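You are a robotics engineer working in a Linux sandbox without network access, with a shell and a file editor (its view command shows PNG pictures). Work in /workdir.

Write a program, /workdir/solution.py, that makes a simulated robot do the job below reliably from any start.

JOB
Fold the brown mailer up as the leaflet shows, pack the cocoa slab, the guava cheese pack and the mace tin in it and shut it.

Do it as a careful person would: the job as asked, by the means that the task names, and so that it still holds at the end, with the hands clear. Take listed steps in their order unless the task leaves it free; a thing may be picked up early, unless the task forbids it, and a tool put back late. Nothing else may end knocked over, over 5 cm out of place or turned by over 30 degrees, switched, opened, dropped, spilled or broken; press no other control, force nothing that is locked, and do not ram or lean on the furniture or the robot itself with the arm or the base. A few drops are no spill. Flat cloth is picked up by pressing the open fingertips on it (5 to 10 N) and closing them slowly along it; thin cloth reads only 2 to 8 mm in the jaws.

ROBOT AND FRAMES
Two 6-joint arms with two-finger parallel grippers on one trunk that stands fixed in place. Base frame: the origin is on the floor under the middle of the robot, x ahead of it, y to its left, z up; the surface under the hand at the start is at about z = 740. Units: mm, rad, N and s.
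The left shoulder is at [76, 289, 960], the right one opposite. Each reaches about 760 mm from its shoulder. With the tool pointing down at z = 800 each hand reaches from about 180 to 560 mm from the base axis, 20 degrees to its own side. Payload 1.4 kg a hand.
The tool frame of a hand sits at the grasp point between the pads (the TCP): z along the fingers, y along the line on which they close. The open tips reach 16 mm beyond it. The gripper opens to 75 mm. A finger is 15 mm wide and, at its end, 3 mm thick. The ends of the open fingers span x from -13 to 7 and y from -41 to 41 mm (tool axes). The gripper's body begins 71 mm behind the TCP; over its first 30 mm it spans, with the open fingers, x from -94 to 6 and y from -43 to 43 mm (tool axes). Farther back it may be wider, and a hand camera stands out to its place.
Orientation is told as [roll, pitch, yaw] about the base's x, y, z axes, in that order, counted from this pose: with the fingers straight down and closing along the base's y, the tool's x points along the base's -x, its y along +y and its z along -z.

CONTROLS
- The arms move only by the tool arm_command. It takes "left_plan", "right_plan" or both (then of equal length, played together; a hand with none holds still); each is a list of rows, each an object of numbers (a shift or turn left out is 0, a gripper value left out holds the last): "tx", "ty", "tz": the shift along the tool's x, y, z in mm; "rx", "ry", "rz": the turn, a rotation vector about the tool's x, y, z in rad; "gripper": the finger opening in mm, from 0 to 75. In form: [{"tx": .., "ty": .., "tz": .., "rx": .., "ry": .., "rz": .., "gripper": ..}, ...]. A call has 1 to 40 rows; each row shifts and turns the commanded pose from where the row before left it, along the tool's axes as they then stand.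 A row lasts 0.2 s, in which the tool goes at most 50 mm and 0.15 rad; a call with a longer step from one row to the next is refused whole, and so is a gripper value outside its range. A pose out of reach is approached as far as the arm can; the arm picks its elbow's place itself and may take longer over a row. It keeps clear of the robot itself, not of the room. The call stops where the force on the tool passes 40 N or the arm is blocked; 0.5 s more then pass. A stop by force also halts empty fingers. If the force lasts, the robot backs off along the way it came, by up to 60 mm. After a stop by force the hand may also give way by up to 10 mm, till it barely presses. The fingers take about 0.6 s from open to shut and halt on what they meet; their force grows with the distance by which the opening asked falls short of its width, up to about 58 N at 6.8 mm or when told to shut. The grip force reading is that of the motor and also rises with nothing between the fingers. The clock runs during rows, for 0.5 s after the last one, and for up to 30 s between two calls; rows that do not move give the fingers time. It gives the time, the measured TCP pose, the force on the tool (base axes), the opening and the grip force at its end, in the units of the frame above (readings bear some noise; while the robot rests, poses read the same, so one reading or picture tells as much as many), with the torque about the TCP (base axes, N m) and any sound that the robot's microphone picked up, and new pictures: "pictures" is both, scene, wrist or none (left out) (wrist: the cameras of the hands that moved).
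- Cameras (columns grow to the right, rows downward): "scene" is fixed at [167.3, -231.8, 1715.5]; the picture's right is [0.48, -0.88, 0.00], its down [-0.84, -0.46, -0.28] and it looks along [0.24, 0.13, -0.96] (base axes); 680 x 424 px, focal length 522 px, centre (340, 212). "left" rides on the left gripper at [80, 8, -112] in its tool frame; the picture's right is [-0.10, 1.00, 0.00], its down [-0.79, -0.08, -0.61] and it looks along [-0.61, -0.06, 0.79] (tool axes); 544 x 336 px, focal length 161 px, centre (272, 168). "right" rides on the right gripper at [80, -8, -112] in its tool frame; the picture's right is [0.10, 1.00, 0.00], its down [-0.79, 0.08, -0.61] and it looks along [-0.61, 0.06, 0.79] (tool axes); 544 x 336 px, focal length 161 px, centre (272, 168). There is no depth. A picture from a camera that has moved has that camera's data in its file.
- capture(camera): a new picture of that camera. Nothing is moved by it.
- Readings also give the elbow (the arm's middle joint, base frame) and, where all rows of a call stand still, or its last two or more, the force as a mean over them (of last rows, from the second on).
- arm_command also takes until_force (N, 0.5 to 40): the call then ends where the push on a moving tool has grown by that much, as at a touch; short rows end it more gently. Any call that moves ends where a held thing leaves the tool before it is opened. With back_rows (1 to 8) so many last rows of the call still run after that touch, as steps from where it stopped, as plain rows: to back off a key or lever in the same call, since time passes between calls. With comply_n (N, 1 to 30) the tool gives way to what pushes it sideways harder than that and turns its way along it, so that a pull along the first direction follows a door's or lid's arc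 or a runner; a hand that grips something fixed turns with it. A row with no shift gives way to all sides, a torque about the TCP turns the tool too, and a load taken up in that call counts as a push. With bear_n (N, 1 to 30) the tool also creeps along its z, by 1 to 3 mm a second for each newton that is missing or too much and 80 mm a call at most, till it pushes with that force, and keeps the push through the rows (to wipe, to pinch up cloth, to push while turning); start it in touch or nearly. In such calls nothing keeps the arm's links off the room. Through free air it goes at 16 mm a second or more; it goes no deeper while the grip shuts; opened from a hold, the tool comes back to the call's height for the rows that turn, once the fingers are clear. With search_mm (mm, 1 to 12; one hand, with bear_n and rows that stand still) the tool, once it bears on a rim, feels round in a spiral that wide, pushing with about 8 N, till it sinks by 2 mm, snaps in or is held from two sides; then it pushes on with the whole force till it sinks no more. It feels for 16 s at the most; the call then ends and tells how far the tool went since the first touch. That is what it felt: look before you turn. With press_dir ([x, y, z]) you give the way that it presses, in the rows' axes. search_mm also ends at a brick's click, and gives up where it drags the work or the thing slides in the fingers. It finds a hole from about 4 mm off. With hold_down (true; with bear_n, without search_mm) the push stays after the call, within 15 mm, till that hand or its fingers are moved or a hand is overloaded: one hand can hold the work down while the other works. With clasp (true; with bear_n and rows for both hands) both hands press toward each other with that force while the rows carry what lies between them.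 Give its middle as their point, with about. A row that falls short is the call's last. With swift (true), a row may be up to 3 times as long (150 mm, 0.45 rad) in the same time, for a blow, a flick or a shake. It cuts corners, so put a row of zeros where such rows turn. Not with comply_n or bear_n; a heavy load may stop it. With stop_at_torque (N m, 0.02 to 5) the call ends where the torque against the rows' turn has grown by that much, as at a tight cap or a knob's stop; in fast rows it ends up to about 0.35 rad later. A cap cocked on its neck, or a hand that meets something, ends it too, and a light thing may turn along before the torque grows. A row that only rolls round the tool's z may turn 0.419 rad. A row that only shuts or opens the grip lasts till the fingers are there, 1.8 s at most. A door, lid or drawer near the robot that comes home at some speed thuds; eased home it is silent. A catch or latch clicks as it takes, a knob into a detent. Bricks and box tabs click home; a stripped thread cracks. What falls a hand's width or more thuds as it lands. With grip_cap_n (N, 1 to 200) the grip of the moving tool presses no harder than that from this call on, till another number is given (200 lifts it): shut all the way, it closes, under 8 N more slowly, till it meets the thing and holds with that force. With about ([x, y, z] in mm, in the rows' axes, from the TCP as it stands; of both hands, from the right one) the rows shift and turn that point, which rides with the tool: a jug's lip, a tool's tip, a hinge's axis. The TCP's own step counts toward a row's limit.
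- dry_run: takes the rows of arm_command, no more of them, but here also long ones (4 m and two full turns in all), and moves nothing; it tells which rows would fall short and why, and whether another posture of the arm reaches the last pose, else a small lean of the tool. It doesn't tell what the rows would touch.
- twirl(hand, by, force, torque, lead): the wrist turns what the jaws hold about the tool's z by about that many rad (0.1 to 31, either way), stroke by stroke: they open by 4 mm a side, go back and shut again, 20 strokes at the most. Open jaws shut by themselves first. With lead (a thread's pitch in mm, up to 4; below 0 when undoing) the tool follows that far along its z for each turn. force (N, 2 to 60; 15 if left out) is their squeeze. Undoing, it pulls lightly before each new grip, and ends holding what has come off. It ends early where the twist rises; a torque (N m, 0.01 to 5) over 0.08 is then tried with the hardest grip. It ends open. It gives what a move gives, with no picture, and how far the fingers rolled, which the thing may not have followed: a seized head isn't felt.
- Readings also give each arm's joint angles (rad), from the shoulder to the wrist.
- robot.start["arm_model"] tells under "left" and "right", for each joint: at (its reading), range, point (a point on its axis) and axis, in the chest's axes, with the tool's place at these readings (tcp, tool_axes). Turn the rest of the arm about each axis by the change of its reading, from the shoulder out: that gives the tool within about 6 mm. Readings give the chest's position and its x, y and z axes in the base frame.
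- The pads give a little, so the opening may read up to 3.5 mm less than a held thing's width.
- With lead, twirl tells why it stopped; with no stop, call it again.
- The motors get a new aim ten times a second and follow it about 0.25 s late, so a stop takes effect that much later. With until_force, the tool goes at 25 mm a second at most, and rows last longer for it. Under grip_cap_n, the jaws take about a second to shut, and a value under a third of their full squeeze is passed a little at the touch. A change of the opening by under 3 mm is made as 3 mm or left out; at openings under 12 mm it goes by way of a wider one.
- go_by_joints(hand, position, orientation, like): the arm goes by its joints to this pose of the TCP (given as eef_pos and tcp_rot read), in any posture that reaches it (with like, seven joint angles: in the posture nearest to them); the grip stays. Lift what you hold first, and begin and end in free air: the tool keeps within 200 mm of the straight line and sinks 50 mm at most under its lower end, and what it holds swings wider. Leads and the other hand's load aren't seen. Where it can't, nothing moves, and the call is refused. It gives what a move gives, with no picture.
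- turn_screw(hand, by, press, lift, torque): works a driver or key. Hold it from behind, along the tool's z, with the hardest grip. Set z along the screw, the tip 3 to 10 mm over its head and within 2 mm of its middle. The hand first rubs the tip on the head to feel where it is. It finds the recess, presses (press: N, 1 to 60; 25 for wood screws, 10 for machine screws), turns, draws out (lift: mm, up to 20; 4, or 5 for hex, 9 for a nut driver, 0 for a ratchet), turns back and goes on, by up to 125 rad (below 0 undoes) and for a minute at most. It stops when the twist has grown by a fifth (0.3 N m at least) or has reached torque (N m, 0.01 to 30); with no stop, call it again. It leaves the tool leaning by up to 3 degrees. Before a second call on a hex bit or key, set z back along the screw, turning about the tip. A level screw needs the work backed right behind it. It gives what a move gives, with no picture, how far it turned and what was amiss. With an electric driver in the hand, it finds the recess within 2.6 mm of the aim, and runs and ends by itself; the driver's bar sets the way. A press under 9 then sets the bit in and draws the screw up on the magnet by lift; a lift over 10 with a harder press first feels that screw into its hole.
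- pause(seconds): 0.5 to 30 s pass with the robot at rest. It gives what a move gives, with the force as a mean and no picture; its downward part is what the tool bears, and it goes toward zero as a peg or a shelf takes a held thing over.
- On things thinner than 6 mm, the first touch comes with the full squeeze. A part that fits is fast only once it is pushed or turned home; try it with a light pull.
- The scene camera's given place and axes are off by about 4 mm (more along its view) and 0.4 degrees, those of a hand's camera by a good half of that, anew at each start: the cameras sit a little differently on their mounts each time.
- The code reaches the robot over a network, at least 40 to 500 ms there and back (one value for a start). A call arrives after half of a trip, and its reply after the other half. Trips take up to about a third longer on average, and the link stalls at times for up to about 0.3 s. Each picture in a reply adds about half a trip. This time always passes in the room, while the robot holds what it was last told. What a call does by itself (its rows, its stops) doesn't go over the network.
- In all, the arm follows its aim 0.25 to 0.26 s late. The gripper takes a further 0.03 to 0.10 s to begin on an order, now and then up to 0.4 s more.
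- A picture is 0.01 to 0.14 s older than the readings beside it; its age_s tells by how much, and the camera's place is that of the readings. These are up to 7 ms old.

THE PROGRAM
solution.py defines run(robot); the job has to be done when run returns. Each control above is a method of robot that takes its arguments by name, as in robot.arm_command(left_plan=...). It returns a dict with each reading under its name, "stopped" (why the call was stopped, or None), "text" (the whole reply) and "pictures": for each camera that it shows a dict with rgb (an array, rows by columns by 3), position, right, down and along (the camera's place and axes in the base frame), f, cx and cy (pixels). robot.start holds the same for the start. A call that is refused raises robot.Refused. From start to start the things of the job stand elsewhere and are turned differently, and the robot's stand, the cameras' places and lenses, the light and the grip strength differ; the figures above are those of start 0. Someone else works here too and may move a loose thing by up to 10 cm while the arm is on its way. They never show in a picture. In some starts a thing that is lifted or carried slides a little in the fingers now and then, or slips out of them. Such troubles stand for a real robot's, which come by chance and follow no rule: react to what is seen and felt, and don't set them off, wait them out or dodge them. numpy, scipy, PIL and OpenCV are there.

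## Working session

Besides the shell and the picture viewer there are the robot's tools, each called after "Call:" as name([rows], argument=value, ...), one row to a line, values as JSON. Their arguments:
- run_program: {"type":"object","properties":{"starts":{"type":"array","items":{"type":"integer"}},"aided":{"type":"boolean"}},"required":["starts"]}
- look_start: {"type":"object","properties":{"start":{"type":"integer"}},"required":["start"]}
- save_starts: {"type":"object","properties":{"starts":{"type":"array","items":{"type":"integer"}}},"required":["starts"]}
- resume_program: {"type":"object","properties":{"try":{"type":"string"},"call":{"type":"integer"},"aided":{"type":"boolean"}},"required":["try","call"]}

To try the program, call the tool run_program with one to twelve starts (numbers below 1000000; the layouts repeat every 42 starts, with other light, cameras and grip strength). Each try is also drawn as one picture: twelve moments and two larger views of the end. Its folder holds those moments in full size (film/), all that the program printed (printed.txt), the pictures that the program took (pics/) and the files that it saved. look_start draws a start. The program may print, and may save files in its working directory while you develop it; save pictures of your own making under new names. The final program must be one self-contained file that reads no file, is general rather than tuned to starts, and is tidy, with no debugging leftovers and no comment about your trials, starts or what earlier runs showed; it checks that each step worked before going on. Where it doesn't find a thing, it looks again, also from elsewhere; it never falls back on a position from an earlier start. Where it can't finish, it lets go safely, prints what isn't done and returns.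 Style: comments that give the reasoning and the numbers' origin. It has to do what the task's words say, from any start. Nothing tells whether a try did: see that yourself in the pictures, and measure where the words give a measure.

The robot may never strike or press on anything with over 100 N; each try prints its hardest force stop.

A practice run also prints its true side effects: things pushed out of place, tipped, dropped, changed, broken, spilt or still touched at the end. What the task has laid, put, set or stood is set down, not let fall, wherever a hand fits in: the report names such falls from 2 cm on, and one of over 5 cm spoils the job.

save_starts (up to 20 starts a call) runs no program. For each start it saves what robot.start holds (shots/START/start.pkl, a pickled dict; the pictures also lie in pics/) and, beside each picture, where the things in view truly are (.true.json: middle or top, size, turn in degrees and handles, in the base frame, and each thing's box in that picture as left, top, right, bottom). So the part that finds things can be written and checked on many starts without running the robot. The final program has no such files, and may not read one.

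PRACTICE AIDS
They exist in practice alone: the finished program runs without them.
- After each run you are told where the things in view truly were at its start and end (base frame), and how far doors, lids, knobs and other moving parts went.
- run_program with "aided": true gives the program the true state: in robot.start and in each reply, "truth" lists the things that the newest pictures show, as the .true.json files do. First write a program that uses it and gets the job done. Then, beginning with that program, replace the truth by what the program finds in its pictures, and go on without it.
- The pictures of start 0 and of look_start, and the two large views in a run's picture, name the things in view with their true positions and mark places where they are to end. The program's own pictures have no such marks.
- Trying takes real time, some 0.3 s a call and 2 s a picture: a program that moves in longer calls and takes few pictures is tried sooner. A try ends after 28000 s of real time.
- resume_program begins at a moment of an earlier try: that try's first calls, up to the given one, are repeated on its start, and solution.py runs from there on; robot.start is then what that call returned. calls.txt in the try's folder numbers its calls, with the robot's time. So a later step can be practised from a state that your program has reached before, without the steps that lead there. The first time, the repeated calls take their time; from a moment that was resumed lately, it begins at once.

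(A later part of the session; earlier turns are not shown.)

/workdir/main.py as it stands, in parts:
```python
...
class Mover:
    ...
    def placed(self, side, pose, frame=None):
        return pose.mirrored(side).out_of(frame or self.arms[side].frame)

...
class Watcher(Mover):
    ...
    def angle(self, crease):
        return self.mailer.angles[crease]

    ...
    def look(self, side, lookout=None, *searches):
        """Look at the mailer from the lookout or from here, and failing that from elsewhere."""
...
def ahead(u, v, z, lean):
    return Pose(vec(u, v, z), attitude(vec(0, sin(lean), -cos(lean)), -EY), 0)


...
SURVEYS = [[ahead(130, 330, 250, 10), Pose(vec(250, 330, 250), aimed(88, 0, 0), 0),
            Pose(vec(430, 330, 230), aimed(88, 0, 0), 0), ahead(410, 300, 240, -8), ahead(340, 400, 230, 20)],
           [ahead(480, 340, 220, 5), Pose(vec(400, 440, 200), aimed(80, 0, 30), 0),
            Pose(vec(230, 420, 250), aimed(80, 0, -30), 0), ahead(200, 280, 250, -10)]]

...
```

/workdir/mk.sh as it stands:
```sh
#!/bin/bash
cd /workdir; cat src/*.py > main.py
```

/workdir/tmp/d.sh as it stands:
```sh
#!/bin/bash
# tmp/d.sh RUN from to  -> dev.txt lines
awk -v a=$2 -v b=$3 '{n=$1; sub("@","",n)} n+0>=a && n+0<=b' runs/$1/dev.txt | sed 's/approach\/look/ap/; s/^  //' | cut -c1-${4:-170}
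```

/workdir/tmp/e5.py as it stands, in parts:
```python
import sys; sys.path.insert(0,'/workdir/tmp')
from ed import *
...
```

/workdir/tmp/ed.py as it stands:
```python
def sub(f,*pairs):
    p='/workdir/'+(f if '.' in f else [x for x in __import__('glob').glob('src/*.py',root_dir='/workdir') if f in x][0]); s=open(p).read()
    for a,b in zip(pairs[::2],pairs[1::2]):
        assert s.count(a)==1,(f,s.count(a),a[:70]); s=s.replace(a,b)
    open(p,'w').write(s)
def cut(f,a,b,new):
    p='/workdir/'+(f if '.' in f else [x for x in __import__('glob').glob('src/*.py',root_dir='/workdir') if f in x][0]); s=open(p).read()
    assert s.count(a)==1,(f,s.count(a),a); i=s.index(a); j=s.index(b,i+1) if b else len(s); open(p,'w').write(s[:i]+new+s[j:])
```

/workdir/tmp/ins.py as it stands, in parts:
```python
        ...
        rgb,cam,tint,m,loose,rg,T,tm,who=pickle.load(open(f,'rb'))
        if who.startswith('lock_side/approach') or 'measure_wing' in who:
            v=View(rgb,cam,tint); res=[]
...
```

```bash
cd /workdir && python - <<'E'
import sys; sys.path.insert(0,'/workdir/tmp')
from ed import *
sub('70','ahead(410, 300, 240, -8)','ahead(410, 290, 200, -5)','ahead(200, 280, 250, -10)','ahead(200, 290, 200, -5)')
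E
./mk.sh; tmp/d.sh 083_start45 188 241 150; for r in 083_start48 083_start78 083_start64 083_start30; do grep -E "right_back|raise_side" runs/$r/dev.txt | cut -c1-130 | sed 's/insist\///;s/lock_side\///'; done
```

```text
188 see r insist/measure_front/look ok 1 0.94/93 [ 9 -3 -1] F:90/92 fe+:-29/-31 fe-:-28/-31
@188 439s STEP the back wall
@188 439s try 1: the back wall would not stand
191 see r hold/ap ok 1 0.94/107 [ 9  0 -1] 
194 454s insist/lift_back/hold F=90 r[ 45 -51  43]g2.8
196 see l lift_back/ap ok 1 0.95/73 [11  1 -1] 
197 460s insist/lift_back o+=6 i+=2 at=(368,16,770,-72,13) r[ 58 -51  60]g2.8
199 465s insist/lift_back F=98 o+=0 at=(371,17,749,-74,8) r[ 47 -50  44]g2.8 l[ 37 223  19]g0.0
200 468s insist/lift_back/release F=92 r[ 90 -54  98]g39.7
202 475s insist/lift_back/pin B=8 lid=6 at=(372,16,741,-75,0) r[ 28 -16   0]g0.0
203 481s insist/lift_back/sweep B=76 lid=9 l[ 47  79 162]g0.0
205 493s insist/lift_back/sweep B=39 lid=1 l[ 38 208  74]g0.0
209 see l insist/measure_back/look ok 1 0.90/125 [ 8 -1  0] B:39/39 be+:-1/1 be-:4/0
@209 502s try 2: the back wall would not stand
212 see r pin/ap ok 1 0.92/141 [10 -2  0] 
215 see l push_back/ap ok 1 0.73/54 [ 20 -15   0] 
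217 see l push_back/ap ok 1 0.78/52 [12 -8  0] 
220 see l push_back/ap ok 1 0.78/56 [ 20 -17   0] 
223 see l push_back/ap ok 1 0.74/52 [12 -9  0] 
223 MISHAP the hand does not get to the mailer
227 see l insist/measure_back/look ok 1 0.91/132 [ 9 -2  0] B:38/38 be+:-1/1 be-:3/0
@227 538s try 3: the back wall would not stand
230 see r pin/ap ok 1 0.95/146 [ 9 -2  0] 
233 see l push_back/ap ok 1 0.83/60 [ 15 -11   0] 
235 565s insist/push_back/sweep B=143 be+=-11 be-=-10 l[48 -6 37]g0.0
236 586s insist/push_back/wait F=78 B=154 lid=-7 be+=-50 be-=-50
237 590s insist/push_back/sweep B=92 lid=-1 be+=-27 be-=-27 l[48 65 80]g0.0
241 see l insist/measure_back/look ok 1 0.73/136 [ 9 -2  0] F:90/78 B:92/92 be+:-15/-27 be-:-24/-27
@241 598s STEP setting the box square
@241 598s try 1: the box could not be set square
  345 see l right_back/approach/look ok 1 0.81/70 [-3 -1  0] 
  347 677s right_back B=91 l[ 44  83 164]g0.0
  348 see l right_back ok 1 0.86/107 [5 2 0] B:91/91
  356 690s roll_side/raise_side/sweep o-=39 t-=8 l[158   6  73]g11.8
  357 see l roll_side/raise_side ok 1 0.79/126 [2 0 1] o-:37/40 t-:8/8 i-:9/7
  358 693s roll_side/raise_side/sweep fe-=90 o-=90 t-=10 i-=8 l[ 77   2 103]g44.5
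  359 see l roll_side/raise_side ok 1 0.85/106 [ 4  2 -1] B:89/90 fe-:76/90
  404 813s roll_side/raise_side/sweep F=87 fe+=78 o+=32 t+=20 i+=10 r[161  13  75]g11.8
  405 see r roll_side/raise_side ok 1 0.71/98 [1 2 0] o+:32/32 t+:8/20 i+:11/10
  406 816s roll_side/raise_side/sweep fe+=89 o+=89 t+=14 i+=6 r[ 76   5 104]g44.5
  324 see l right_back/approach/look ok 1 0.81/87 [-1  2  0] 
  326 703s right_back B=88 l[ 44  85 162]g0.0
  327 see l right_back ok 1 0.77/92 [0 1 0] B:88/88
  335 717s roll_side/raise_side/sweep fe-=84 o-=38 t-=9 i-=8 l[156   7  71]g11.7
  336 see l roll_side/raise_side ok 1 0.83/123 [-4  0  0] o-:37/38 t-:8/9 i-:10/8
  337 720s roll_side/raise_side/sweep fe-=90 o-=90 l[ 77   5 100]g44.5
  338 see l roll_side/raise_side ok 1 0.85/98 [-3  0  0] B:87/88 fe-:79/90
  385 852s roll_side/raise_side/sweep F=87 o+=40 t+=9 i+=8 r[157   6  75]g11.7
  386 see r roll_side/raise_side ok 1 0.84/114 [-5  3  0] o+:39/40 t+:7/9 i+:10/8
  387 856s roll_side/raise_side/sweep fe+=90 o+=90 r[ 78   3 104]g44.5
  247 see l right_back/approach/look ok 1 0.79/79 [-2 -1  0] 
  249 555s right_back B=87 l[ 42  84 164]g0.0
  250 see l right_back ok 1 0.66/79 [-4 -4  0] B:87/87
  258 569s roll_side/raise_side/sweep fe-=85 o-=42 l[154   7  74]g11.9
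  259 see l roll_side/raise_side ok 1 0.73/104 [-9 -2  0] o-:40/42 t-:8/8 i-:9/7
  260 572s roll_side/raise_side/sweep fe-=90 o-=90 t-=12 i-=9 l[ 74   4 101]g44.6
  261 see l roll_side/raise_side ok 1 0.87/106 [-7 -1  0] B:86/87 fe-:79/90
  307 700s roll_side/raise_side/sweep F=87 o+=41 r[156   9  74]g11.9
  308 see r roll_side/raise_side ok 1 0.70/81 [-8  3 -1] be+:90/102 o+:40/41 t+:10/8 i+:11/6 t-:86/94 i-:94/86
  309 703s roll_side/raise_side/sweep fe+=90 o+=90 t+=11 i+=9 r[ 76   5 102]g44.6
  278 see l right_back/approach/look ok 1 0.82/75 [-7  3  0] 
  280 586s right_back B=86 l[ 46  88 164]g0.0
  281 see l right_back ok 1 0.81/96 [-9  5  1] B:86/86
  282 589s right_back B=89 l[ 47  89 164]g0.0
  283 see l right_back ok 1 0.81/92 [-9  5  1] B:89/89
  291 602s roll_side/raise_side/sweep fe-=85 o-=38 t-=8 i-=7 l[159  12  71]g11.7
  292 see l roll_side/raise_side ok 1 0.74/103 [-13   4   1] flap:9/-0 o-:38/38 t-:7/8 i-:10/7
  293 605s roll_side/raise_side/sweep fe-=90 o-=90 l[ 78   6 100]g44.7
  294 see l roll_side/raise_side ok 1 0.89/102 [-11   5   0] B:87/88 fe-:79/90
  340 729s roll_side/raise_side/sweep F=87 o+=41 t+=8 r[155   8  77]g11.7
  341 see r roll_side/raise_side ok 1 0.75/98 [-11  10   0] be+:87/101 o+:39/41 t+:8/8 i+:9/7
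  342 732s roll_side/raise_side/sweep fe+=90 o+=90 t+=10 i+=8 r[ 77   5 102]g44.4
```

```bash
cd /workdir && ls && cat mk.sh && wc -l src/*.py main.py && cat solution.py && grep -n "def right_back" -A48 src/80_fold.py
```

```text
__pycache__
arm.py
dev.py
ex.py
f2.py
f3.py
fold.py
geo.py
lib.py
main.py
mk.sh
opt.py
pics
runs
shots
solution.py
src
start0
tmp
vis.py
#!/bin/bash
cd /workdir; cat src/*.py > main.py
    86 src/10_base.py
   148 src/20_model.py
   211 src/30_vision.py
   108 src/35_table.py
   234 src/40_arm.py
   177 src/50_motion.py
   208 src/60_watch.py
   267 src/70_table.py
   463 src/80_fold.py
   179 src/90_close.py
    15 src/99_run.py
  2096 main.py
  4192 total
import sys; sys.path.insert(0,'/workdir')
from dev import *
def run(robot): drive(robot)
328:    def right_back(self, side):
329-        """An ear leaves its wall leaning out, and would then keep the side wall's top from closing.
330-        But from 91 degrees on the lid's wing would catch the rising side, so the wall is nudged
331-        up from below, far from its crease."""
332-        self.hold(-side, LOW_PINCH, 8)
333-        start, aim = self.angle('back') - 10, 88
334-        self.approach(side, behind_back(start).shifted(110, 0, 10))
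335-        self.move(side, [behind_back(start)], 120)
336-        for _ in range(4):
337-            self.move(side, [behind_back(angle) for angle in (aim - 5, aim, aim, aim, 79)], 40)
338-            if not self.see(side, anywhere('back', 60, 100)) or self.angle('back') > 86:
339-                break
340-            aim += min(88 - self.angle('back'), 3)
341-        self.move(side, [behind_back(75).shifted(120, 0, 10)])
342-
343-    def get_under(self, side):
344-        """The holder tips the box until the finger can slip under the flat side's end."""
345-        holder, grip = -side, self.grip_of(-side)
346-        self.approach(side, under_side(2).shifted(65, 0, 50))
347-        pivot, most = (FLOOR_U + CARD / 2, 7) if holder in self.locked else (128, 11)
348-        tipped = [grip.turned(EY, angle, EX * pivot) for angle in (0, most / 2, most)]
349-        self.move(holder, tipped[1:], 60)
350-        self.move(side, [under_side(2).shifted(50, 0, 0), under_side(2).shifted(-8, 0, 0)], 80)
351-        self.move(holder, tipped[1::-1] + [grip.pressing(8)], 60)
352-
353-    def raise_side(self, side, start):
354-        """Swing the straight side up on the finger, with a look half way and one at the top."""
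355-        creases, half = side_creases(side), max(45, start + 10)
356-        self.sweep(side, under_side, (start, 0), (half, 1))
357-        if self.see(side, side_shapes(side, [(0, 0), (8, 7)])) and self.angle(creases[0]) < half - 20:
358-            raise Mishap('the finger is not under the side')
359-        self.sweep(side, under_side, (half, 1), (94, 1.4))
360-        self.expect(dict(zip(creases, (90, 10, 8))), 2)
361-        if not self.locked and self.see(side, anywhere('back', 60, 100)) and self.angle('back') < 82:
362-            self.sweep(side, under_side, (94, 0), (25, 0))
363-            raise Mishap('the side has knocked the back wall')
364-
365-    def roll_side(self, side, outer, bent):
366-        """Raise the outer wall and roll the inner one over the ears, into the fork of the jaws.
367-        After an earlier try the outer wall has risen, and the inner one may be bent over."""
368-        holder, start = -side, max(3, outer - 20)
369-        grip = HIGH_PINCH if self.locked and bent > 60 else self.grip_of(holder)
370-        self.hold(holder, grip, 8 * (outer > 12))
371-        if bent > 60:
372-            self.approach(side, against_side(start).shifted(50, 0, 20))
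373-            self.sweep(side, against_side, (start, 0), (90, 2))
374-        else:
375-            if outer > 12:
376-                self.approach(side, under_side(start).shifted(65, 0, 10))
```

```bash
cd /workdir && grep -n "def push_back" -A60 src/80_fold.py; grep -n "does not get to the mailer" -B32 -A3 src/*.py
```

```text
279:    def push_back(self, side):
280-        self.stand_by(side)
281-        self.pin(-side, PIN_OUTSIDE, 26)
282-        start = min(self.angle('back') - 15, 70)
283-        self.approach(side, behind_back(start).shifted(110, 0, 10))
284-        self.move(side, [behind_back(start)])
285-        self.sweep(side, behind_back, (start, 0), (95, 1.5), (135, 5), (150, 13))
286-        self.wait(20)
287-        self.sweep(side, partial(behind_back, low=True), (150, 4), (80, 0))
288-        self.move(side, [behind_back(75, low=True).shifted(110, 0, 20)])
289-        self.unpin(-side)
290-
291-    def raise_back(self):
292-        side = self.lead_side
293-        self.insist('the back wall would not stand',
294-                    lambda: self.push_back(side) if self.angle('back') > 28 else self.lift_back(side),
295-                    partial(self.measure_back, side), lambda: self.angle('back') > 83, 8)
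296-
297-    def square_up(self, side):
298-        """With both walls up the box is short, and can be shifted away from the trunk."""
299-        def room(x):
300-            return on_map(self.board, np.array([vec(x + 200, y, 0) for y in range(-200, 201, 20)])).min()
301-
302-        def shift():
303-            self.stand_by(-side)
304-            self.hold(side, LOW_PINCH)
305-            self.look(-side, FROM_CORNER)
306-
307-        self.work = self.mailer.at(max(range(370, 391, 5), key=lambda x: (min(room(x), 10), x)), 0, -90)
308-        self.persist('the box could not be set square', shift, lambda: not self.astray(14, 5))
309-
310-    # Ears and side walls
311-
312-    def push_ear(self, side, wall):
313-        name, path = sided(wall + ' ear', side), partial(behind_ear, wall)
314-        self.hold(-side, self.grip_of(-side), 8)
315-        start = min(self.angle(name), 70) - 30
316-        self.approach(side, path(start).shifted(50, 0, 45))
317-        self.move(side, [path(start).shifted(20, 0, 12), path(start)], 80)
318-        self.sweep(side, path, (start, 0), (max(50, start + 10), 1.8), (95, 2.5), (150, 3.5))
319-        self.wait(15)
320-        self.sweep(side, path, (150, 2), (70, 0))
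321-        self.move(side, [path(70).shifted(60, 0, 45)], 120)
322-        self.expect({name: 90})
323-
324-    def measure_ear(self, side, wall):
325-        self.look(side, facing(vec(80, 0, 30), aimed(50, 10, 80), 130),
326-                  anywhere('back', 50, 110), anywhere(sided(wall + ' ear', side), -40, 130))
327-
328-    def right_back(self, side):
329-        """An ear leaves its wall leaning out, and would then keep the side wall's top from closing.
330-        But from 91 degrees on the lid's wing would catch the rising side, so the wall is nudged
331-        up from below, far from its crease."""
332-        self.hold(-side, LOW_PINCH, 8)
333-        start, aim = self.angle('back') - 10, 88
334-        self.approach(side, behind_back(start).shifted(110, 0, 10))
335-        self.move(side, [behind_back(start)], 120)
336-        for _ in range(4):
337-            self.move(side, [behind_back(angle) for angle in (aim - 5, aim, aim, aim, 79)], 40)
338-            if not self.see(side, anywhere('back', 60, 100)) or self.angle('back') > 86:
339-                break
src/60_watch.py-150-    def see(self, side, *searches):
src/60_watch.py-151-        """Find the mailer in a new picture, first near where it was, then up to 13 cm away."""
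src/60_watch.py-152-        view = self.view(side, self.snap(side))
src/60_watch.py-153-        for span in 24, 130:
src/60_watch.py-154-            fit = track(view, self.mailer, self.loose, searches, span)
src/60_watch.py-155-            if fit.share > .62 and fit.matched > 25:
src/60_watch.py-156-                self.believe(side, fit.mailer)
src/60_watch.py-157-                self.expect({name: self.angle(name) for shapes in searches for name in shapes[0]})
src/60_watch.py-158-                return True
src/60_watch.py-159-        return False
src/60_watch.py-160-
src/60_watch.py-161-    def look(self, side, lookout=None, *searches):
src/60_watch.py-162-        """Look at the mailer from the lookout or from here, and failing that from elsewhere."""
src/60_watch.py-163-        for pose in lookout, FROM_CORNER, FROM_ABOVE, FROM_SIDE:
src/60_watch.py-164-            if pose:
src/60_watch.py-165-                self.travel(side, pose)
src/60_watch.py-166-            if self.see(side, *searches):
src/60_watch.py-167-                return
src/60_watch.py-168-        raise Failed('the mailer is not to be seen')
src/60_watch.py-169-
src/60_watch.py-170-    def astray(self, distance=45, angle=14):
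src/60_watch.py-171-        """Whether the mailer lies too far from its work place."""
src/60_watch.py-172-        return apart(self.mailer.origin, self.work.origin) > distance or abs(wrap(self.mailer.yaw - self.work.yaw)) > angle
src/60_watch.py-173-
src/60_watch.py-174-    def approach(self, side, pose, wherever=False):
src/60_watch.py-175-        """Go to a pose near the card and make sure that the mailer still lies where it did."""
src/60_watch.py-176-        for _ in range(4):
src/60_watch.py-177-            self.look(side, pose)
src/60_watch.py-178-            if self.astray() and not wherever:
src/60_watch.py-179-                raise Mishap('the mailer has been shifted')
src/60_watch.py-180-            if np.linalg.norm(self.arms[side].goal.tcp - self.placed(side, pose).tcp) < 12:
src/60_watch.py-181-                return
src/60_watch.py:182:        raise Mishap('the hand does not get to the mailer')
src/60_watch.py-183-
src/60_watch.py-184-    def let_go(self, side):
src/60_watch.py-185-        """Ease off, open the jaws if they hold anything and draw the hand back along its fingers."""
```

```bash
cd /workdir && python - <<'E'
import sys; sys.path.insert(0,'tmp')
from ed import *
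sub('80', "start, aim = self.angle('back') - 10, 88", "start, aim = self.angle('back') - 10, 87")
sub('60', """        for _ in range(4):
            self.look(side, pose)""", """        for tolerance in 12, 12, 16, 20:
            self.look(side, pose)""", "self.placed(side, pose).tcp) < 12:", "self.placed(side, pose).tcp) < tolerance:")
E
./mk.sh && cp main.py solution.py && python -m pyflakes solution.py 2>&1 | head; python -c "import solution" && cat src/99_run.py && cat src/10_base.py | head -50
```

```text
python3.13: No module named pyflakes
def run(robot):
    packer = Packer(robot)
    steps = packer.steps()
    for k, (_, step) in enumerate(steps):
        try:
            step()
        except (Failed, Mishap, robot.Refused) as trouble:
            print(f'Stopped: {trouble}. Not done: {", ".join(name for name, _ in steps[k:])}.')
            break
    else:
        print('The mailer is folded, packed and shut.')
    try:
        packer.hands_clear()
    except (Mishap, robot.Refused) as trouble:
        print(f'The hands could not be drawn clear: {trouble}.')
"""Fold the die-cut mailer, pack the three goods and shut it.

The two hand cameras do all the seeing: a jointed model of the blank is fitted to their
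pictures, which gives its place, the angle of every crease and the errors of the arms.
Card springs back, so each crease is folded well past its mark, looked at and corrected.

Units are mm, N and s; creases and tool attitudes are in degrees.  The mailer's own frame
has its origin on the table under the floor's middle, u to the right, v toward the lid and
z up.  Moves are written for the right hand (side +1) and mirrored for the left (side -1).
"""
import re
from collections import namedtuple
from contextlib import suppress
from dataclasses import dataclass, field, replace
from functools import partial
from operator import attrgetter, itemgetter

import cv2
import numpy as np
from scipy.optimize import least_squares
from scipy.spatial.transform import Rotation

DEG = np.pi / 180
TABLE = 740.0
HAND = {1: 'right', -1: 'left'}


class Failed(Exception):
    """A step that cannot be completed."""


class Mishap(Exception):
    """A bump, a slip or a missed grip: the attempt is given up, and the step is tried again."""


def vec(*values):
    return np.array(values, float)


EX, EY, UP = np.eye(3)


def unit(v):
    return np.asarray(v, float) / np.linalg.norm(v)


def apart(a, b):
    """The distance between points as seen from above."""
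    return np.linalg.norm((a - b)[..., :2], axis=-1)
```

Call:
run_program(starts=[130,131,133,135,136,137,139,140,142,143,163,132])

```text
start 130: the program ran to its end; ended at 1064 s after 513 calls; force stops 0; side effects: none; picture: runs/084_start130/film.png
truly, at the start (base frame, mm): brown mailer middle [426.0, -34.0, 741.0], turned -170.0 degrees; cocoa slab middle [237.0, 364.0, 748.0], turned -80.0 degrees; brown mailer inside top [427.0, -38.0, 743.0], turned -170.0 degrees; guava cheese pack middle [218.0, 274.0, 748.0], turned -3.0 degrees; mace tin middle [353.0, -364.0, 748.0], turned -51.0 degrees; brown mailer right inner wall middle [242.0, -67.0, 741.0], turned to -0.0 degrees (shut 90.0, open 0.0); brown mailer right wall top middle [276.0, -60.0, 741.0], turned to -0.0 degrees (shut 90.0, open 0.0); brown mailer right outer wall middle [312.0, -54.0, 741.0], turned to -0.0 degrees (shut 90.0, open 0.0); brown mailer front wall middle [411.0, 48.0, 741.0], turned to 0.0 degrees (shut 90.0, open 0.0); brown mailer right front ear middle [311.0, 29.0, 741.0], turned to -0.0 degrees (shut 90.0, open 0.0); brown mailer right back ear middle [339.0, -133.0, 741.0], turned to 0.0 degrees (shut 90.0, open 0.0); brown mailer left front ear middle [513.0, 65.0, 741.0], turned to -0.0 degrees (shut 90.0, open 0.0); brown mailer right lid wing middle [360.0, -214.0, 741.0], turned to 0.0 degrees (shut 90.0, open 0.0); brown mailer back wall middle [441.0, -117.0, 741.0], turned to -0.0 degrees (shut 90.0, open 0.0); brown mailer left outer wall middle [540.0, -14.0, 741.0], turned to -0.0 degrees (shut 90.0, open 0.0); brown mailer lid middle [455.0, -198.0, 741.0], turned to -0.0 degrees (shut 90.0, open 0.0)
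truly, at the end (base frame, mm): brown mailer middle [388.0, 1.0, 741.0], turned -93.0 degrees; cocoa slab middle [396.0, 5.0, 751.0], turned 87.0 degrees; brown mailer inside top [392.0, 1.0, 743.0], turned -93.0 degrees; guava cheese pack middle [389.0, 8.0, 767.0], turned -93.0 degrees; mace tin middle [387.0, 6.0, 783.0], turned 88.0 degrees; brown mailer left wall top middle [392.0, 81.0, 807.0], turned to 87.6 degrees (shut 90.0, open 0.0); brown mailer right wall top middle [384.0, -79.0, 807.0], turned to 88.9 degrees (shut 90.0, open 0.0); brown mailer left outer wall middle [392.0, 85.0, 774.0], turned to 89.6 degrees (shut 90.0, open 0.0); brown mailer left inner wall middle [392.0, 78.0, 775.0], turned to 91.8 degrees (shut 90.0, open 0.0); brown mailer left lid wing middle [393.0, 71.0, 780.0], turned to 94.9 degrees (shut 90.0, open 0.0); brown mailer right outer wall middle [384.0, -82.0, 774.0], turned to 89.6 degrees (shut 90.0, open 0.0); brown mailer right inner wall middle [384.0, -75.0, 775.0], turned to 90.5 degrees (shut 90.0, open 0.0); brown mailer right lid wing middle [386.0, -69.0, 781.0], turned to 95.2 degrees (shut 90.0, open 0.0); brown mailer lid middle [388.0, 1.0, 804.0], turned to 91.5 degrees (shut 90.0, open 0.0); brown mailer front wall middle [336.0, 4.0, 774.0], turned to 89.2 degrees (shut 90.0, open 0.0); brown mailer tuck flap middle [339.0, 4.0, 773.0], turned to 88.1 degrees (shut 90.0, open 0.0)
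truly, parts that move: brown mailer right inner wall turns from 90 (shut) to 0 (open) degrees: -0 at the start, -0 to 110.1 on the way, 90.5 at the end; brown mailer right wall top turns from 90 (shut) to 0 (open) degrees: -0 at the start, -0 to 98.1 on the way, 88.9 at the end; brown mailer right outer wall turns from 90 (shut) to 0 (open) degrees: -0 at the start, -0 to 90.4 on the way, 89.6 at the end; brown mailer front wall turns from 90 (shut) to 0 (open) degrees: 0 at the start, 0 to 157 on the way, 89.2 at the end; brown mailer right front ear turns from 90 (shut) to 0 (open) degrees: -0 at the start, -65.1 to 140.7 on the way, 89.4 at the end; brown mailer right back ear turns from 90 (shut) to 0 (open) degrees: 0 at the start, -42.6 to 168.7 on the way, 89.5 at the end; brown mailer left front ear turns from 90 (shut) to 0 (open) degrees: -0 at the start, -65.1 to 139.5 on the way, 89.4 at the end; brown mailer right lid wing turns from 90 (shut) to 0 (open) degrees: 0 at the start, 0 to 172 on the way, 95.2 at the end
The mailer is folded, packed and shut.

start 131: the program ran to its end; ended at 1099 s after 491 calls; force stops 1, the hardest at 40 N; side effects: none; picture: runs/084_start131/film.png
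truly, at the start (base frame, mm): brown mailer middle [371.0, -16.0, 741.0], turned 51.0 degrees; cocoa slab middle [250.0, 339.0, 748.0], turned -5.0 degrees; brown mailer inside top [368.0, -13.0, 743.0], turned 51.0 degrees; guava cheese pack middle [475.0, 362.0, 748.0], turned -154.0 degrees; mace tin middle [483.0, -195.0, 748.0], turned 32.0 degrees; brown mailer left back ear middle [242.0, -43.0, 741.0], turned to 0.0 degrees (shut 90.0, open 0.0); brown mailer left outer wall middle [298.0, -106.0, 741.0], turned to -0.0 degrees (shut 90.0, open 0.0); brown mailer left wall top middle [275.0, -134.0, 741.0], turned to -0.0 degrees (shut 90.0, open 0.0); brown mailer back wall middle [305.0, 37.0, 741.0], turned to -0.0 degrees (shut 90.0, open 0.0); brown mailer left inner wall middle [253.0, -161.0, 741.0], turned to -0.0 degrees (shut 90.0, open 0.0); brown mailer left lid wing middle [181.0, 15.0, 741.0], turned to 0.0 degrees (shut 90.0, open 0.0); brown mailer left front ear middle [370.0, -147.0, 741.0], turned to -0.0 degrees (shut 90.0, open 0.0); brown mailer lid middle [241.0, 89.0, 741.0], turned to -0.0 degrees (shut 90.0, open 0.0); brown mailer right lid wing middle [302.0, 163.0, 741.0], turned to 0.0 degrees (shut 90.0, open 0.0); brown mailer front wall middle [436.0, -68.0, 741.0], turned to 0.0 degrees (shut 90.0, open 0.0); brown mailer right back ear middle [371.0, 116.0, 741.0], turned to 0.0 degrees (shut 90.0, open 0.0)
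truly, at the end (base frame, mm): brown mailer middle [401.0, 6.0, 741.0], turned -91.0 degrees; cocoa slab middle [407.0, 11.0, 751.0], turned -92.0 degrees; guava cheese pack middle [402.0, 13.0, 767.0], turned 88.0 degrees; mace tin middle [402.0, 6.0, 783.0], turned 87.0 degrees; brown mailer left wall top middle [403.0, 86.0, 807.0], turned to 88.0 degrees (shut 90.0, open 0.0); brown mailer left outer wall middle [403.0, 90.0, 774.0], turned to 89.6 degrees (shut 90.0, open 0.0); brown mailer right wall top middle [400.0, -74.0, 807.0], turned to 89.1 degrees (shut 90.0, open 0.0); brown mailer left inner wall middle [403.0, 83.0, 775.0], turned to 91.4 degrees (shut 90.0, open 0.0); brown mailer left lid wing middle [404.0, 76.0, 780.0], turned to 95.2 degrees (shut 90.0, open 0.0); brown mailer right outer wall middle [400.0, -77.0, 774.0], turned to 89.6 degrees (shut 90.0, open 0.0); brown mailer right inner wall middle [400.0, -70.0, 775.0], turned to 90.2 degrees (shut 90.0, open 0.0); brown mailer right lid wing middle [402.0, -64.0, 781.0], turned to 95.3 degrees (shut 90.0, open 0.0); brown mailer lid middle [401.0, 6.0, 804.0], turned to 91.5 degrees (shut 90.0, open 0.0); brown mailer front wall middle [349.0, 7.0, 774.0], turned to 89.2 degrees (shut 90.0, open 0.0); brown mailer tuck flap middle [352.0, 7.0, 773.0], turned to 88.1 degrees (shut 90.0, open 0.0); brown mailer back wall middle [452.0, 5.0, 774.0], turned to 91.2 degrees (shut 90.0, open 0.0)
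truly, parts that move: brown mailer left back ear turns from 90 (shut) to 0 (open) degrees: 0 at the start, -32.2 to 155.3 on the way, 89.5 at the end; brown mailer left outer wall turns from 90 (shut) to 0 (open) degrees: -0 at the start, -0 to 90.4 on the way, 89.6 at the end; brown mailer left wall top turns from 90 (shut) to 0 (open) degrees: -0 at the start, -0 to 98.8 on the way, 88 at the end; brown mailer back wall turns from 90 (shut) to 0 (open) degrees: -0 at the start, -0 to 149.3 on the way, 91.2 at the end; brown mailer left inner wall turns from 90 (shut) to 0 (open) degrees: -0 at the start, -0 to 112.6 on the way, 91.4 at the end; brown mailer left lid wing turns from 90 (shut) to 0 (open) degrees: 0 at the start, 0 to 172 on the way, 95.2 at the end; brown mailer left front ear turns from 90 (shut) to 0 (open) degrees: -0 at the start, -68.7 to 139.7 on the way, 89.4 at the end; brown mailer lid turns from 90 (shut) to 0 (open) degrees: -0 at the start, -10.2 to 91.5 on the way, 91.5 at the end
The mailer is folded, packed and shut.

start 133: the program ran to its end; ended at 1016 s after 455 calls; force stops 0; side effects: none; picture: runs/084_start133/film.png
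truly, at the start (base frame, mm): brown mailer middle [336.0, -262.0, 741.0], turned -108.0 degrees; cocoa slab middle [545.0, 144.0, 748.0], turned -38.0 degrees; brown mailer inside top [340.0, -263.0, 743.0], turned -108.0 degrees; guava cheese pack middle [446.0, 29.0, 748.0], turned -161.0 degrees; mace tin middle [299.0, -548.0, 748.0], turned 37.0 degrees; brown mailer right outer wall middle [300.0, -372.0, 741.0], turned to -0.0 degrees (shut 90.0, open 0.0); brown mailer right wall top middle [288.0, -406.0, 741.0], turned to -0.0 degrees (shut 90.0, open 0.0); brown mailer right back ear middle [382.0, -386.0, 741.0], turned to 0.0 degrees (shut 90.0, open 0.0); brown mailer right inner wall middle [277.0, -439.0, 741.0], turned to -0.0 degrees (shut 90.0, open 0.0); brown mailer right front ear middle [226.0, -333.0, 741.0], turned to -0.0 degrees (shut 90.0, open 0.0); brown mailer back wall middle [416.0, -289.0, 741.0], turned to -0.0 degrees (shut 90.0, open 0.0); brown mailer right lid wing middle [464.0, -406.0, 741.0], turned to 0.0 degrees (shut 90.0, open 0.0); brown mailer front wall middle [257.0, -236.0, 741.0], turned to 0.0 degrees (shut 90.0, open 0.0); brown mailer lid middle [494.0, -315.0, 741.0], turned to -0.0 degrees (shut 90.0, open 0.0); brown mailer left back ear middle [447.0, -191.0, 741.0], turned to 0.0 degrees (shut 90.0, open 0.0); brown mailer left outer wall middle [373.0, -152.0, 741.0], turned to -0.0 degrees (shut 90.0, open 0.0)
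truly, at the end (base frame, mm): brown mailer middle [387.0, 6.0, 741.0], turned -91.0 degrees; cocoa slab middle [396.0, 11.0, 751.0], turned -92.0 degrees; brown mailer inside top [391.0, 6.0, 743.0], turned -91.0 degrees; guava cheese pack middle [390.0, 11.0, 767.0], turned 89.0 degrees; mace tin middle [385.0, 8.0, 783.0], turned 88.0 degrees; brown mailer left wall top middle [388.0, 86.0, 807.0], turned to 88.3 degrees (shut 90.0, open 0.0); brown mailer right wall top middle [386.0, -74.0, 807.0], turned to 88.6 degrees (shut 90.0, open 0.0); brown mailer left outer wall middle [388.0, 90.0, 774.0], turned to 89.6 degrees (shut 90.0, open 0.0); brown mailer left inner wall middle [388.0, 82.0, 775.0], turned to 91.1 degrees (shut 90.0, open 0.0); brown mailer right outer wall middle [386.0, -78.0, 774.0], turned to 89.6 degrees (shut 90.0, open 0.0); brown mailer left lid wing middle [389.0, 76.0, 781.0], turned to 95.3 degrees (shut 90.0, open 0.0); brown mailer right inner wall middle [386.0, -70.0, 775.0], turned to 90.8 degrees (shut 90.0, open 0.0); brown mailer right lid wing middle [388.0, -64.0, 781.0], turned to 95.3 degrees (shut 90.0, open 0.0); brown mailer lid middle [387.0, 6.0, 804.0], turned to 91.5 degrees (shut 90.0, open 0.0); brown mailer front wall middle [335.0, 7.0, 774.0], turned to 89.2 degrees (shut 90.0, open 0.0); brown mailer tuck flap middle [338.0, 7.0, 773.0], turned to 88.1 degrees (shut 90.0, open 0.0)
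truly, parts that move: brown mailer right outer wall turns from 90 (shut) to 0 (open) degrees: -0 at the start, -0 to 90.4 on the way, 89.6 at the end; brown mailer right wall top turns from 90 (shut) to 0 (open) degrees: -0 at the start, -0 to 99 on the way, 88.6 at the end; brown mailer right back ear turns from 90 (shut) to 0 (open) degrees: 0 at the start, -47.1 to 172 on the way, 89.5 at the end; brown mailer right inner wall turns from 90 (shut) to 0 (open) degrees: -0 at the start, -0 to 112 on the way, 90.8 at the end; brown mailer right front ear turns from 90 (shut) to 0 (open) degrees: -0 at the start, -60.9 to 139.7 on the way, 89.4 at the end; brown mailer back wall turns from 90 (shut) to 0 (open) degrees: -0 at the start, -0.1 to 153 on the way, 91.2 at the end; brown mailer right lid wing turns from 90 (shut) to 0 (open) degrees: 0 at the start, 0 to 172 on the way, 95.3 at the end; brown mailer front wall turns from 90 (shut) to 0 (open) degrees: 0 at the start, 0 to 155.7 on the way, 89.2 at the end
The mailer is folded, packed and shut.

start 135: the program ran to its end; ended at 1001 s after 461 calls; force stops 0; side effects: none; picture: runs/084_start135/film.png
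truly, at the start (base frame, mm): brown mailer middle [479.0, -265.0, 741.0], turned -28.0 degrees; cocoa slab middle [475.0, 340.0, 748.0], turned 124.0 degrees; brown mailer inside top [481.0, -262.0, 743.0], turned -28.0 degrees; guava cheese pack middle [333.0, 19.0, 748.0], turned -113.0 degrees; mace tin middle [498.0, -516.0, 748.0], turned 109.0 degrees; brown mailer left front ear middle [350.0, -291.0, 741.0], turned to -0.0 degrees (shut 90.0, open 0.0); brown mailer left inner wall middle [314.0, -179.0, 741.0], turned to -0.0 degrees (shut 90.0, open 0.0); brown mailer left wall top middle [344.0, -195.0, 741.0], turned to -0.0 degrees (shut 90.0, open 0.0); brown mailer left outer wall middle [376.0, -212.0, 741.0], turned to -0.0 degrees (shut 90.0, open 0.0); brown mailer left back ear middle [426.0, -145.0, 741.0], turned to 0.0 degrees (shut 90.0, open 0.0); brown mailer left lid wing middle [471.0, -74.0, 741.0], turned to 0.0 degrees (shut 90.0, open 0.0); brown mailer front wall middle [440.0, -340.0, 741.0], turned to 0.0 degrees (shut 90.0, open 0.0); brown mailer lid middle [556.0, -118.0, 741.0], turned to -0.0 degrees (shut 90.0, open 0.0); brown mailer back wall middle [518.0, -191.0, 741.0], turned to -0.0 degrees (shut 90.0, open 0.0); brown mailer right front ear middle [531.0, -386.0, 741.0], turned to -0.0 degrees (shut 90.0, open 0.0); brown mailer tuck flap middle [593.0, -48.0, 741.0], turned to -0.0 degrees (shut 90.0, open 0.0)
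truly, at the end (base frame, mm): brown mailer middle [391.0, 1.0, 741.0], turned -92.0 degrees; cocoa slab middle [398.0, 2.0, 751.0], turned 88.0 degrees; brown mailer inside top [395.0, 1.0, 743.0], turned -92.0 degrees; guava cheese pack middle [391.0, 4.0, 767.0], turned -93.0 degrees; mace tin middle [392.0, -3.0, 783.0], turned -92.0 degrees; brown mailer left wall top middle [393.0, 81.0, 807.0], turned to 87.3 degrees (shut 90.0, open 0.0); brown mailer right wall top middle [389.0, -79.0, 807.0], turned to 86.5 degrees (shut 90.0, open 0.0); brown mailer left outer wall middle [393.0, 85.0, 774.0], turned to 89.6 degrees (shut 90.0, open 0.0); brown mailer right outer wall middle [389.0, -82.0, 774.0], turned to 89.6 degrees (shut 90.0, open 0.0); brown mailer left inner wall middle [393.0, 78.0, 775.0], turned to 92.0 degrees (shut 90.0, open 0.0); brown mailer right inner wall middle [389.0, -75.0, 775.0], turned to 92.9 degrees (shut 90.0, open 0.0); brown mailer left lid wing middle [395.0, 71.0, 780.0], turned to 95.0 degrees (shut 90.0, open 0.0); brown mailer right lid wing middle [391.0, -69.0, 780.0], turned to 95.2 degrees (shut 90.0, open 0.0); brown mailer lid middle [391.0, 1.0, 804.0], turned to 91.5 degrees (shut 90.0, open 0.0); brown mailer front wall middle [339.0, 3.0, 774.0], turned to 89.2 degrees (shut 90.0, open 0.0); brown mailer tuck flap middle [342.0, 3.0, 773.0], turned to 88.1 degrees (shut 90.0, open 0.0)
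truly, parts that move: brown mailer left front ear turns from 90 (shut) to 0 (open) degrees: -0 at the start, -52.5 to 139.2 on the way, 89.4 at the end; brown mailer left inner wall turns from 90 (shut) to 0 (open) degrees: -0 at the start, -0 to 109.8 on the way, 92 at the end; brown mailer left wall top turns from 90 (shut) to 0 (open) degrees: -0 at the start, -0 to 98.5 on the way, 87.3 at the end; brown mailer left outer wall turns from 90 (shut) to 0 (open) degrees: -0 at the start, -0 to 90.4 on the way, 89.6 at the end; brown mailer left back ear turns from 90 (shut) to 0 (open) degrees: 0 at the start, -43 to 155.9 on the way, 89.5 at the end; brown mailer left lid wing turns from 90 (shut) to 0 (open) degrees: 0 at the start, 0 to 172 on the way, 95 at the end; brown mailer front wall turns from 90 (shut) to 0 (open) degrees: 0 at the start, 0 to 153.2 on the way, 89.2 at the end; brown mailer lid turns from 90 (shut) to 0 (open) degrees: -0 at the start, -9 to 91.5 on the way, 91.5 at the end
The mailer is folded, packed and shut.

start 136: the program ran to its end; ended at 1103 s after 502 calls; force stops 0; side effects: none; picture: runs/084_start136/film.png
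truly, at the start (base frame, mm): brown mailer middle [410.0, 11.0, 741.0], turned 98.0 degrees; cocoa slab middle [373.0, 446.0, 748.0], turned 61.0 degrees; brown mailer inside top [406.0, 11.0, 743.0], turned 98.0 degrees; guava cheese pack middle [246.0, 278.0, 748.0], turned -8.0 degrees; mace tin middle [307.0, -227.0, 748.0], turned 84.0 degrees; brown mailer left lid wing middle [259.0, -106.0, 741.0], turned to 0.0 degrees (shut 90.0, open 0.0); brown mailer lid middle [245.0, -12.0, 741.0], turned to -0.0 degrees (shut 90.0, open 0.0); brown mailer back wall middle [327.0, 0.0, 741.0], turned to -0.0 degrees (shut 90.0, open 0.0); brown mailer left back ear middle [342.0, -102.0, 741.0], turned to 0.0 degrees (shut 90.0, open 0.0); brown mailer tuck flap middle [167.0, -22.0, 741.0], turned to -0.0 degrees (shut 90.0, open 0.0); brown mailer right back ear middle [314.0, 102.0, 741.0], turned to 0.0 degrees (shut 90.0, open 0.0); brown mailer right inner wall middle [384.0, 196.0, 741.0], turned to -0.0 degrees (shut 90.0, open 0.0); brown mailer right wall top middle [389.0, 162.0, 741.0], turned to -0.0 degrees (shut 90.0, open 0.0); brown mailer right lid wing middle [232.0, 83.0, 741.0], turned to 0.0 degrees (shut 90.0, open 0.0); brown mailer right outer wall middle [394.0, 126.0, 741.0], turned to -0.0 degrees (shut 90.0, open 0.0); brown mailer left outer wall middle [426.0, -104.0, 741.0], turned to -0.0 degrees (shut 90.0, open 0.0)
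truly, at the end (base frame, mm): brown mailer middle [369.0, -2.0, 741.0], turned -92.0 degrees; cocoa slab middle [376.0, -1.0, 751.0], turned -93.0 degrees; brown mailer inside top [373.0, -2.0, 743.0], turned -92.0 degrees; guava cheese pack middle [366.0, 0.0, 767.0], turned -92.0 degrees; mace tin middle [369.0, -4.0, 783.0], turned 89.0 degrees; brown mailer left wall top middle [372.0, 78.0, 807.0], turned to 88.5 degrees (shut 90.0, open 0.0); brown mailer right wall top middle [366.0, -82.0, 807.0], turned to 88.7 degrees (shut 90.0, open 0.0); brown mailer left outer wall middle [372.0, 82.0, 774.0], turned to 89.6 degrees (shut 90.0, open 0.0); brown mailer right outer wall middle [366.0, -85.0, 774.0], turned to 89.6 degrees (shut 90.0, open 0.0); brown mailer left inner wall middle [372.0, 75.0, 775.0], turned to 90.9 degrees (shut 90.0, open 0.0); brown mailer left lid wing middle [373.0, 68.0, 780.0], turned to 95.2 degrees (shut 90.0, open 0.0); brown mailer right inner wall middle [367.0, -78.0, 775.0], turned to 90.6 degrees (shut 90.0, open 0.0); brown mailer right lid wing middle [368.0, -72.0, 780.0], turned to 95.2 degrees (shut 90.0, open 0.0); brown mailer lid middle [370.0, -2.0, 804.0], turned to 91.5 degrees (shut 90.0, open 0.0); brown mailer front wall middle [317.0, 0.0, 774.0], turned to 89.2 degrees (shut 90.0, open 0.0); brown mailer tuck flap middle [320.0, 0.0, 773.0], turned to 88.1 degrees (shut 90.0, open 0.0)
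truly, parts that move: brown mailer left lid wing turns from 90 (shut) to 0 (open) degrees: 0 at the start, -0.3 to 172 on the way, 95.2 at the end; brown mailer lid turns from 90 (shut) to 0 (open) degrees: -0 at the start, -9.6 to 91.5 on the way, 91.5 at the end; brown mailer back wall turns from 90 (shut) to 0 (open) degrees: -0 at the start, -0 to 155.3 on the way, 91.2 at the end; brown mailer left back ear turns from 90 (shut) to 0 (open) degrees: 0 at the start, -54.6 to 163.1 on the way, 89.5 at the end; brown mailer tuck flap turns from 90 (shut) to 0 (open) degrees: -0 at the start, -1.9 to 124.2 on the way, 88.1 at the end; brown mailer right back ear turns from 90 (shut) to 0 (open) degrees: 0 at the start, -55.3 to 169.6 on the way, 89.5 at the end; brown mailer right inner wall turns from 90 (shut) to 0 (open) degrees: -0 at the start, -0 to 112.1 on the way, 90.6 at the end; brown mailer right wall top turns from 90 (shut) to 0 (open) degrees: -0 at the start, -0 to 98.9 on the way, 88.7 at the end
The mailer is folded, packed and shut.

start 137: the program ran to its end; ended at 1059 s after 477 calls; force stops 0; side effects: none; picture: runs/084_start137/film.png
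truly, at the start (base frame, mm): brown mailer middle [462.0, -156.0, 741.0], turned -94.0 degrees; cocoa slab middle [439.0, 193.0, 748.0], turned -112.0 degrees; brown mailer inside top [466.0, -156.0, 743.0], turned -94.0 degrees; guava cheese pack middle [623.0, 126.0, 748.0], turned 129.0 degrees; mace tin middle [569.0, -406.0, 748.0], turned 169.0 degrees; brown mailer right front ear middle [372.0, -252.0, 741.0], turned to -0.0 degrees (shut 90.0, open 0.0); brown mailer left front ear middle [388.0, -48.0, 741.0], turned to -0.0 degrees (shut 90.0, open 0.0); brown mailer front wall middle [379.0, -150.0, 741.0], turned to 0.0 degrees (shut 90.0, open 0.0); brown mailer right outer wall middle [454.0, -272.0, 741.0], turned to -0.0 degrees (shut 90.0, open 0.0); brown mailer right wall top middle [451.0, -308.0, 741.0], turned to -0.0 degrees (shut 90.0, open 0.0); brown mailer right inner wall middle [448.0, -342.0, 741.0], turned to -0.0 degrees (shut 90.0, open 0.0); brown mailer left inner wall middle [476.0, 30.0, 741.0], turned to -0.0 degrees (shut 90.0, open 0.0); brown mailer left wall top middle [474.0, -5.0, 741.0], turned to -0.0 degrees (shut 90.0, open 0.0); brown mailer left outer wall middle [471.0, -40.0, 741.0], turned to -0.0 degrees (shut 90.0, open 0.0); brown mailer right back ear middle [537.0, -265.0, 741.0], turned to 0.0 degrees (shut 90.0, open 0.0); brown mailer back wall middle [546.0, -162.0, 741.0], turned to -0.0 degrees (shut 90.0, open 0.0)
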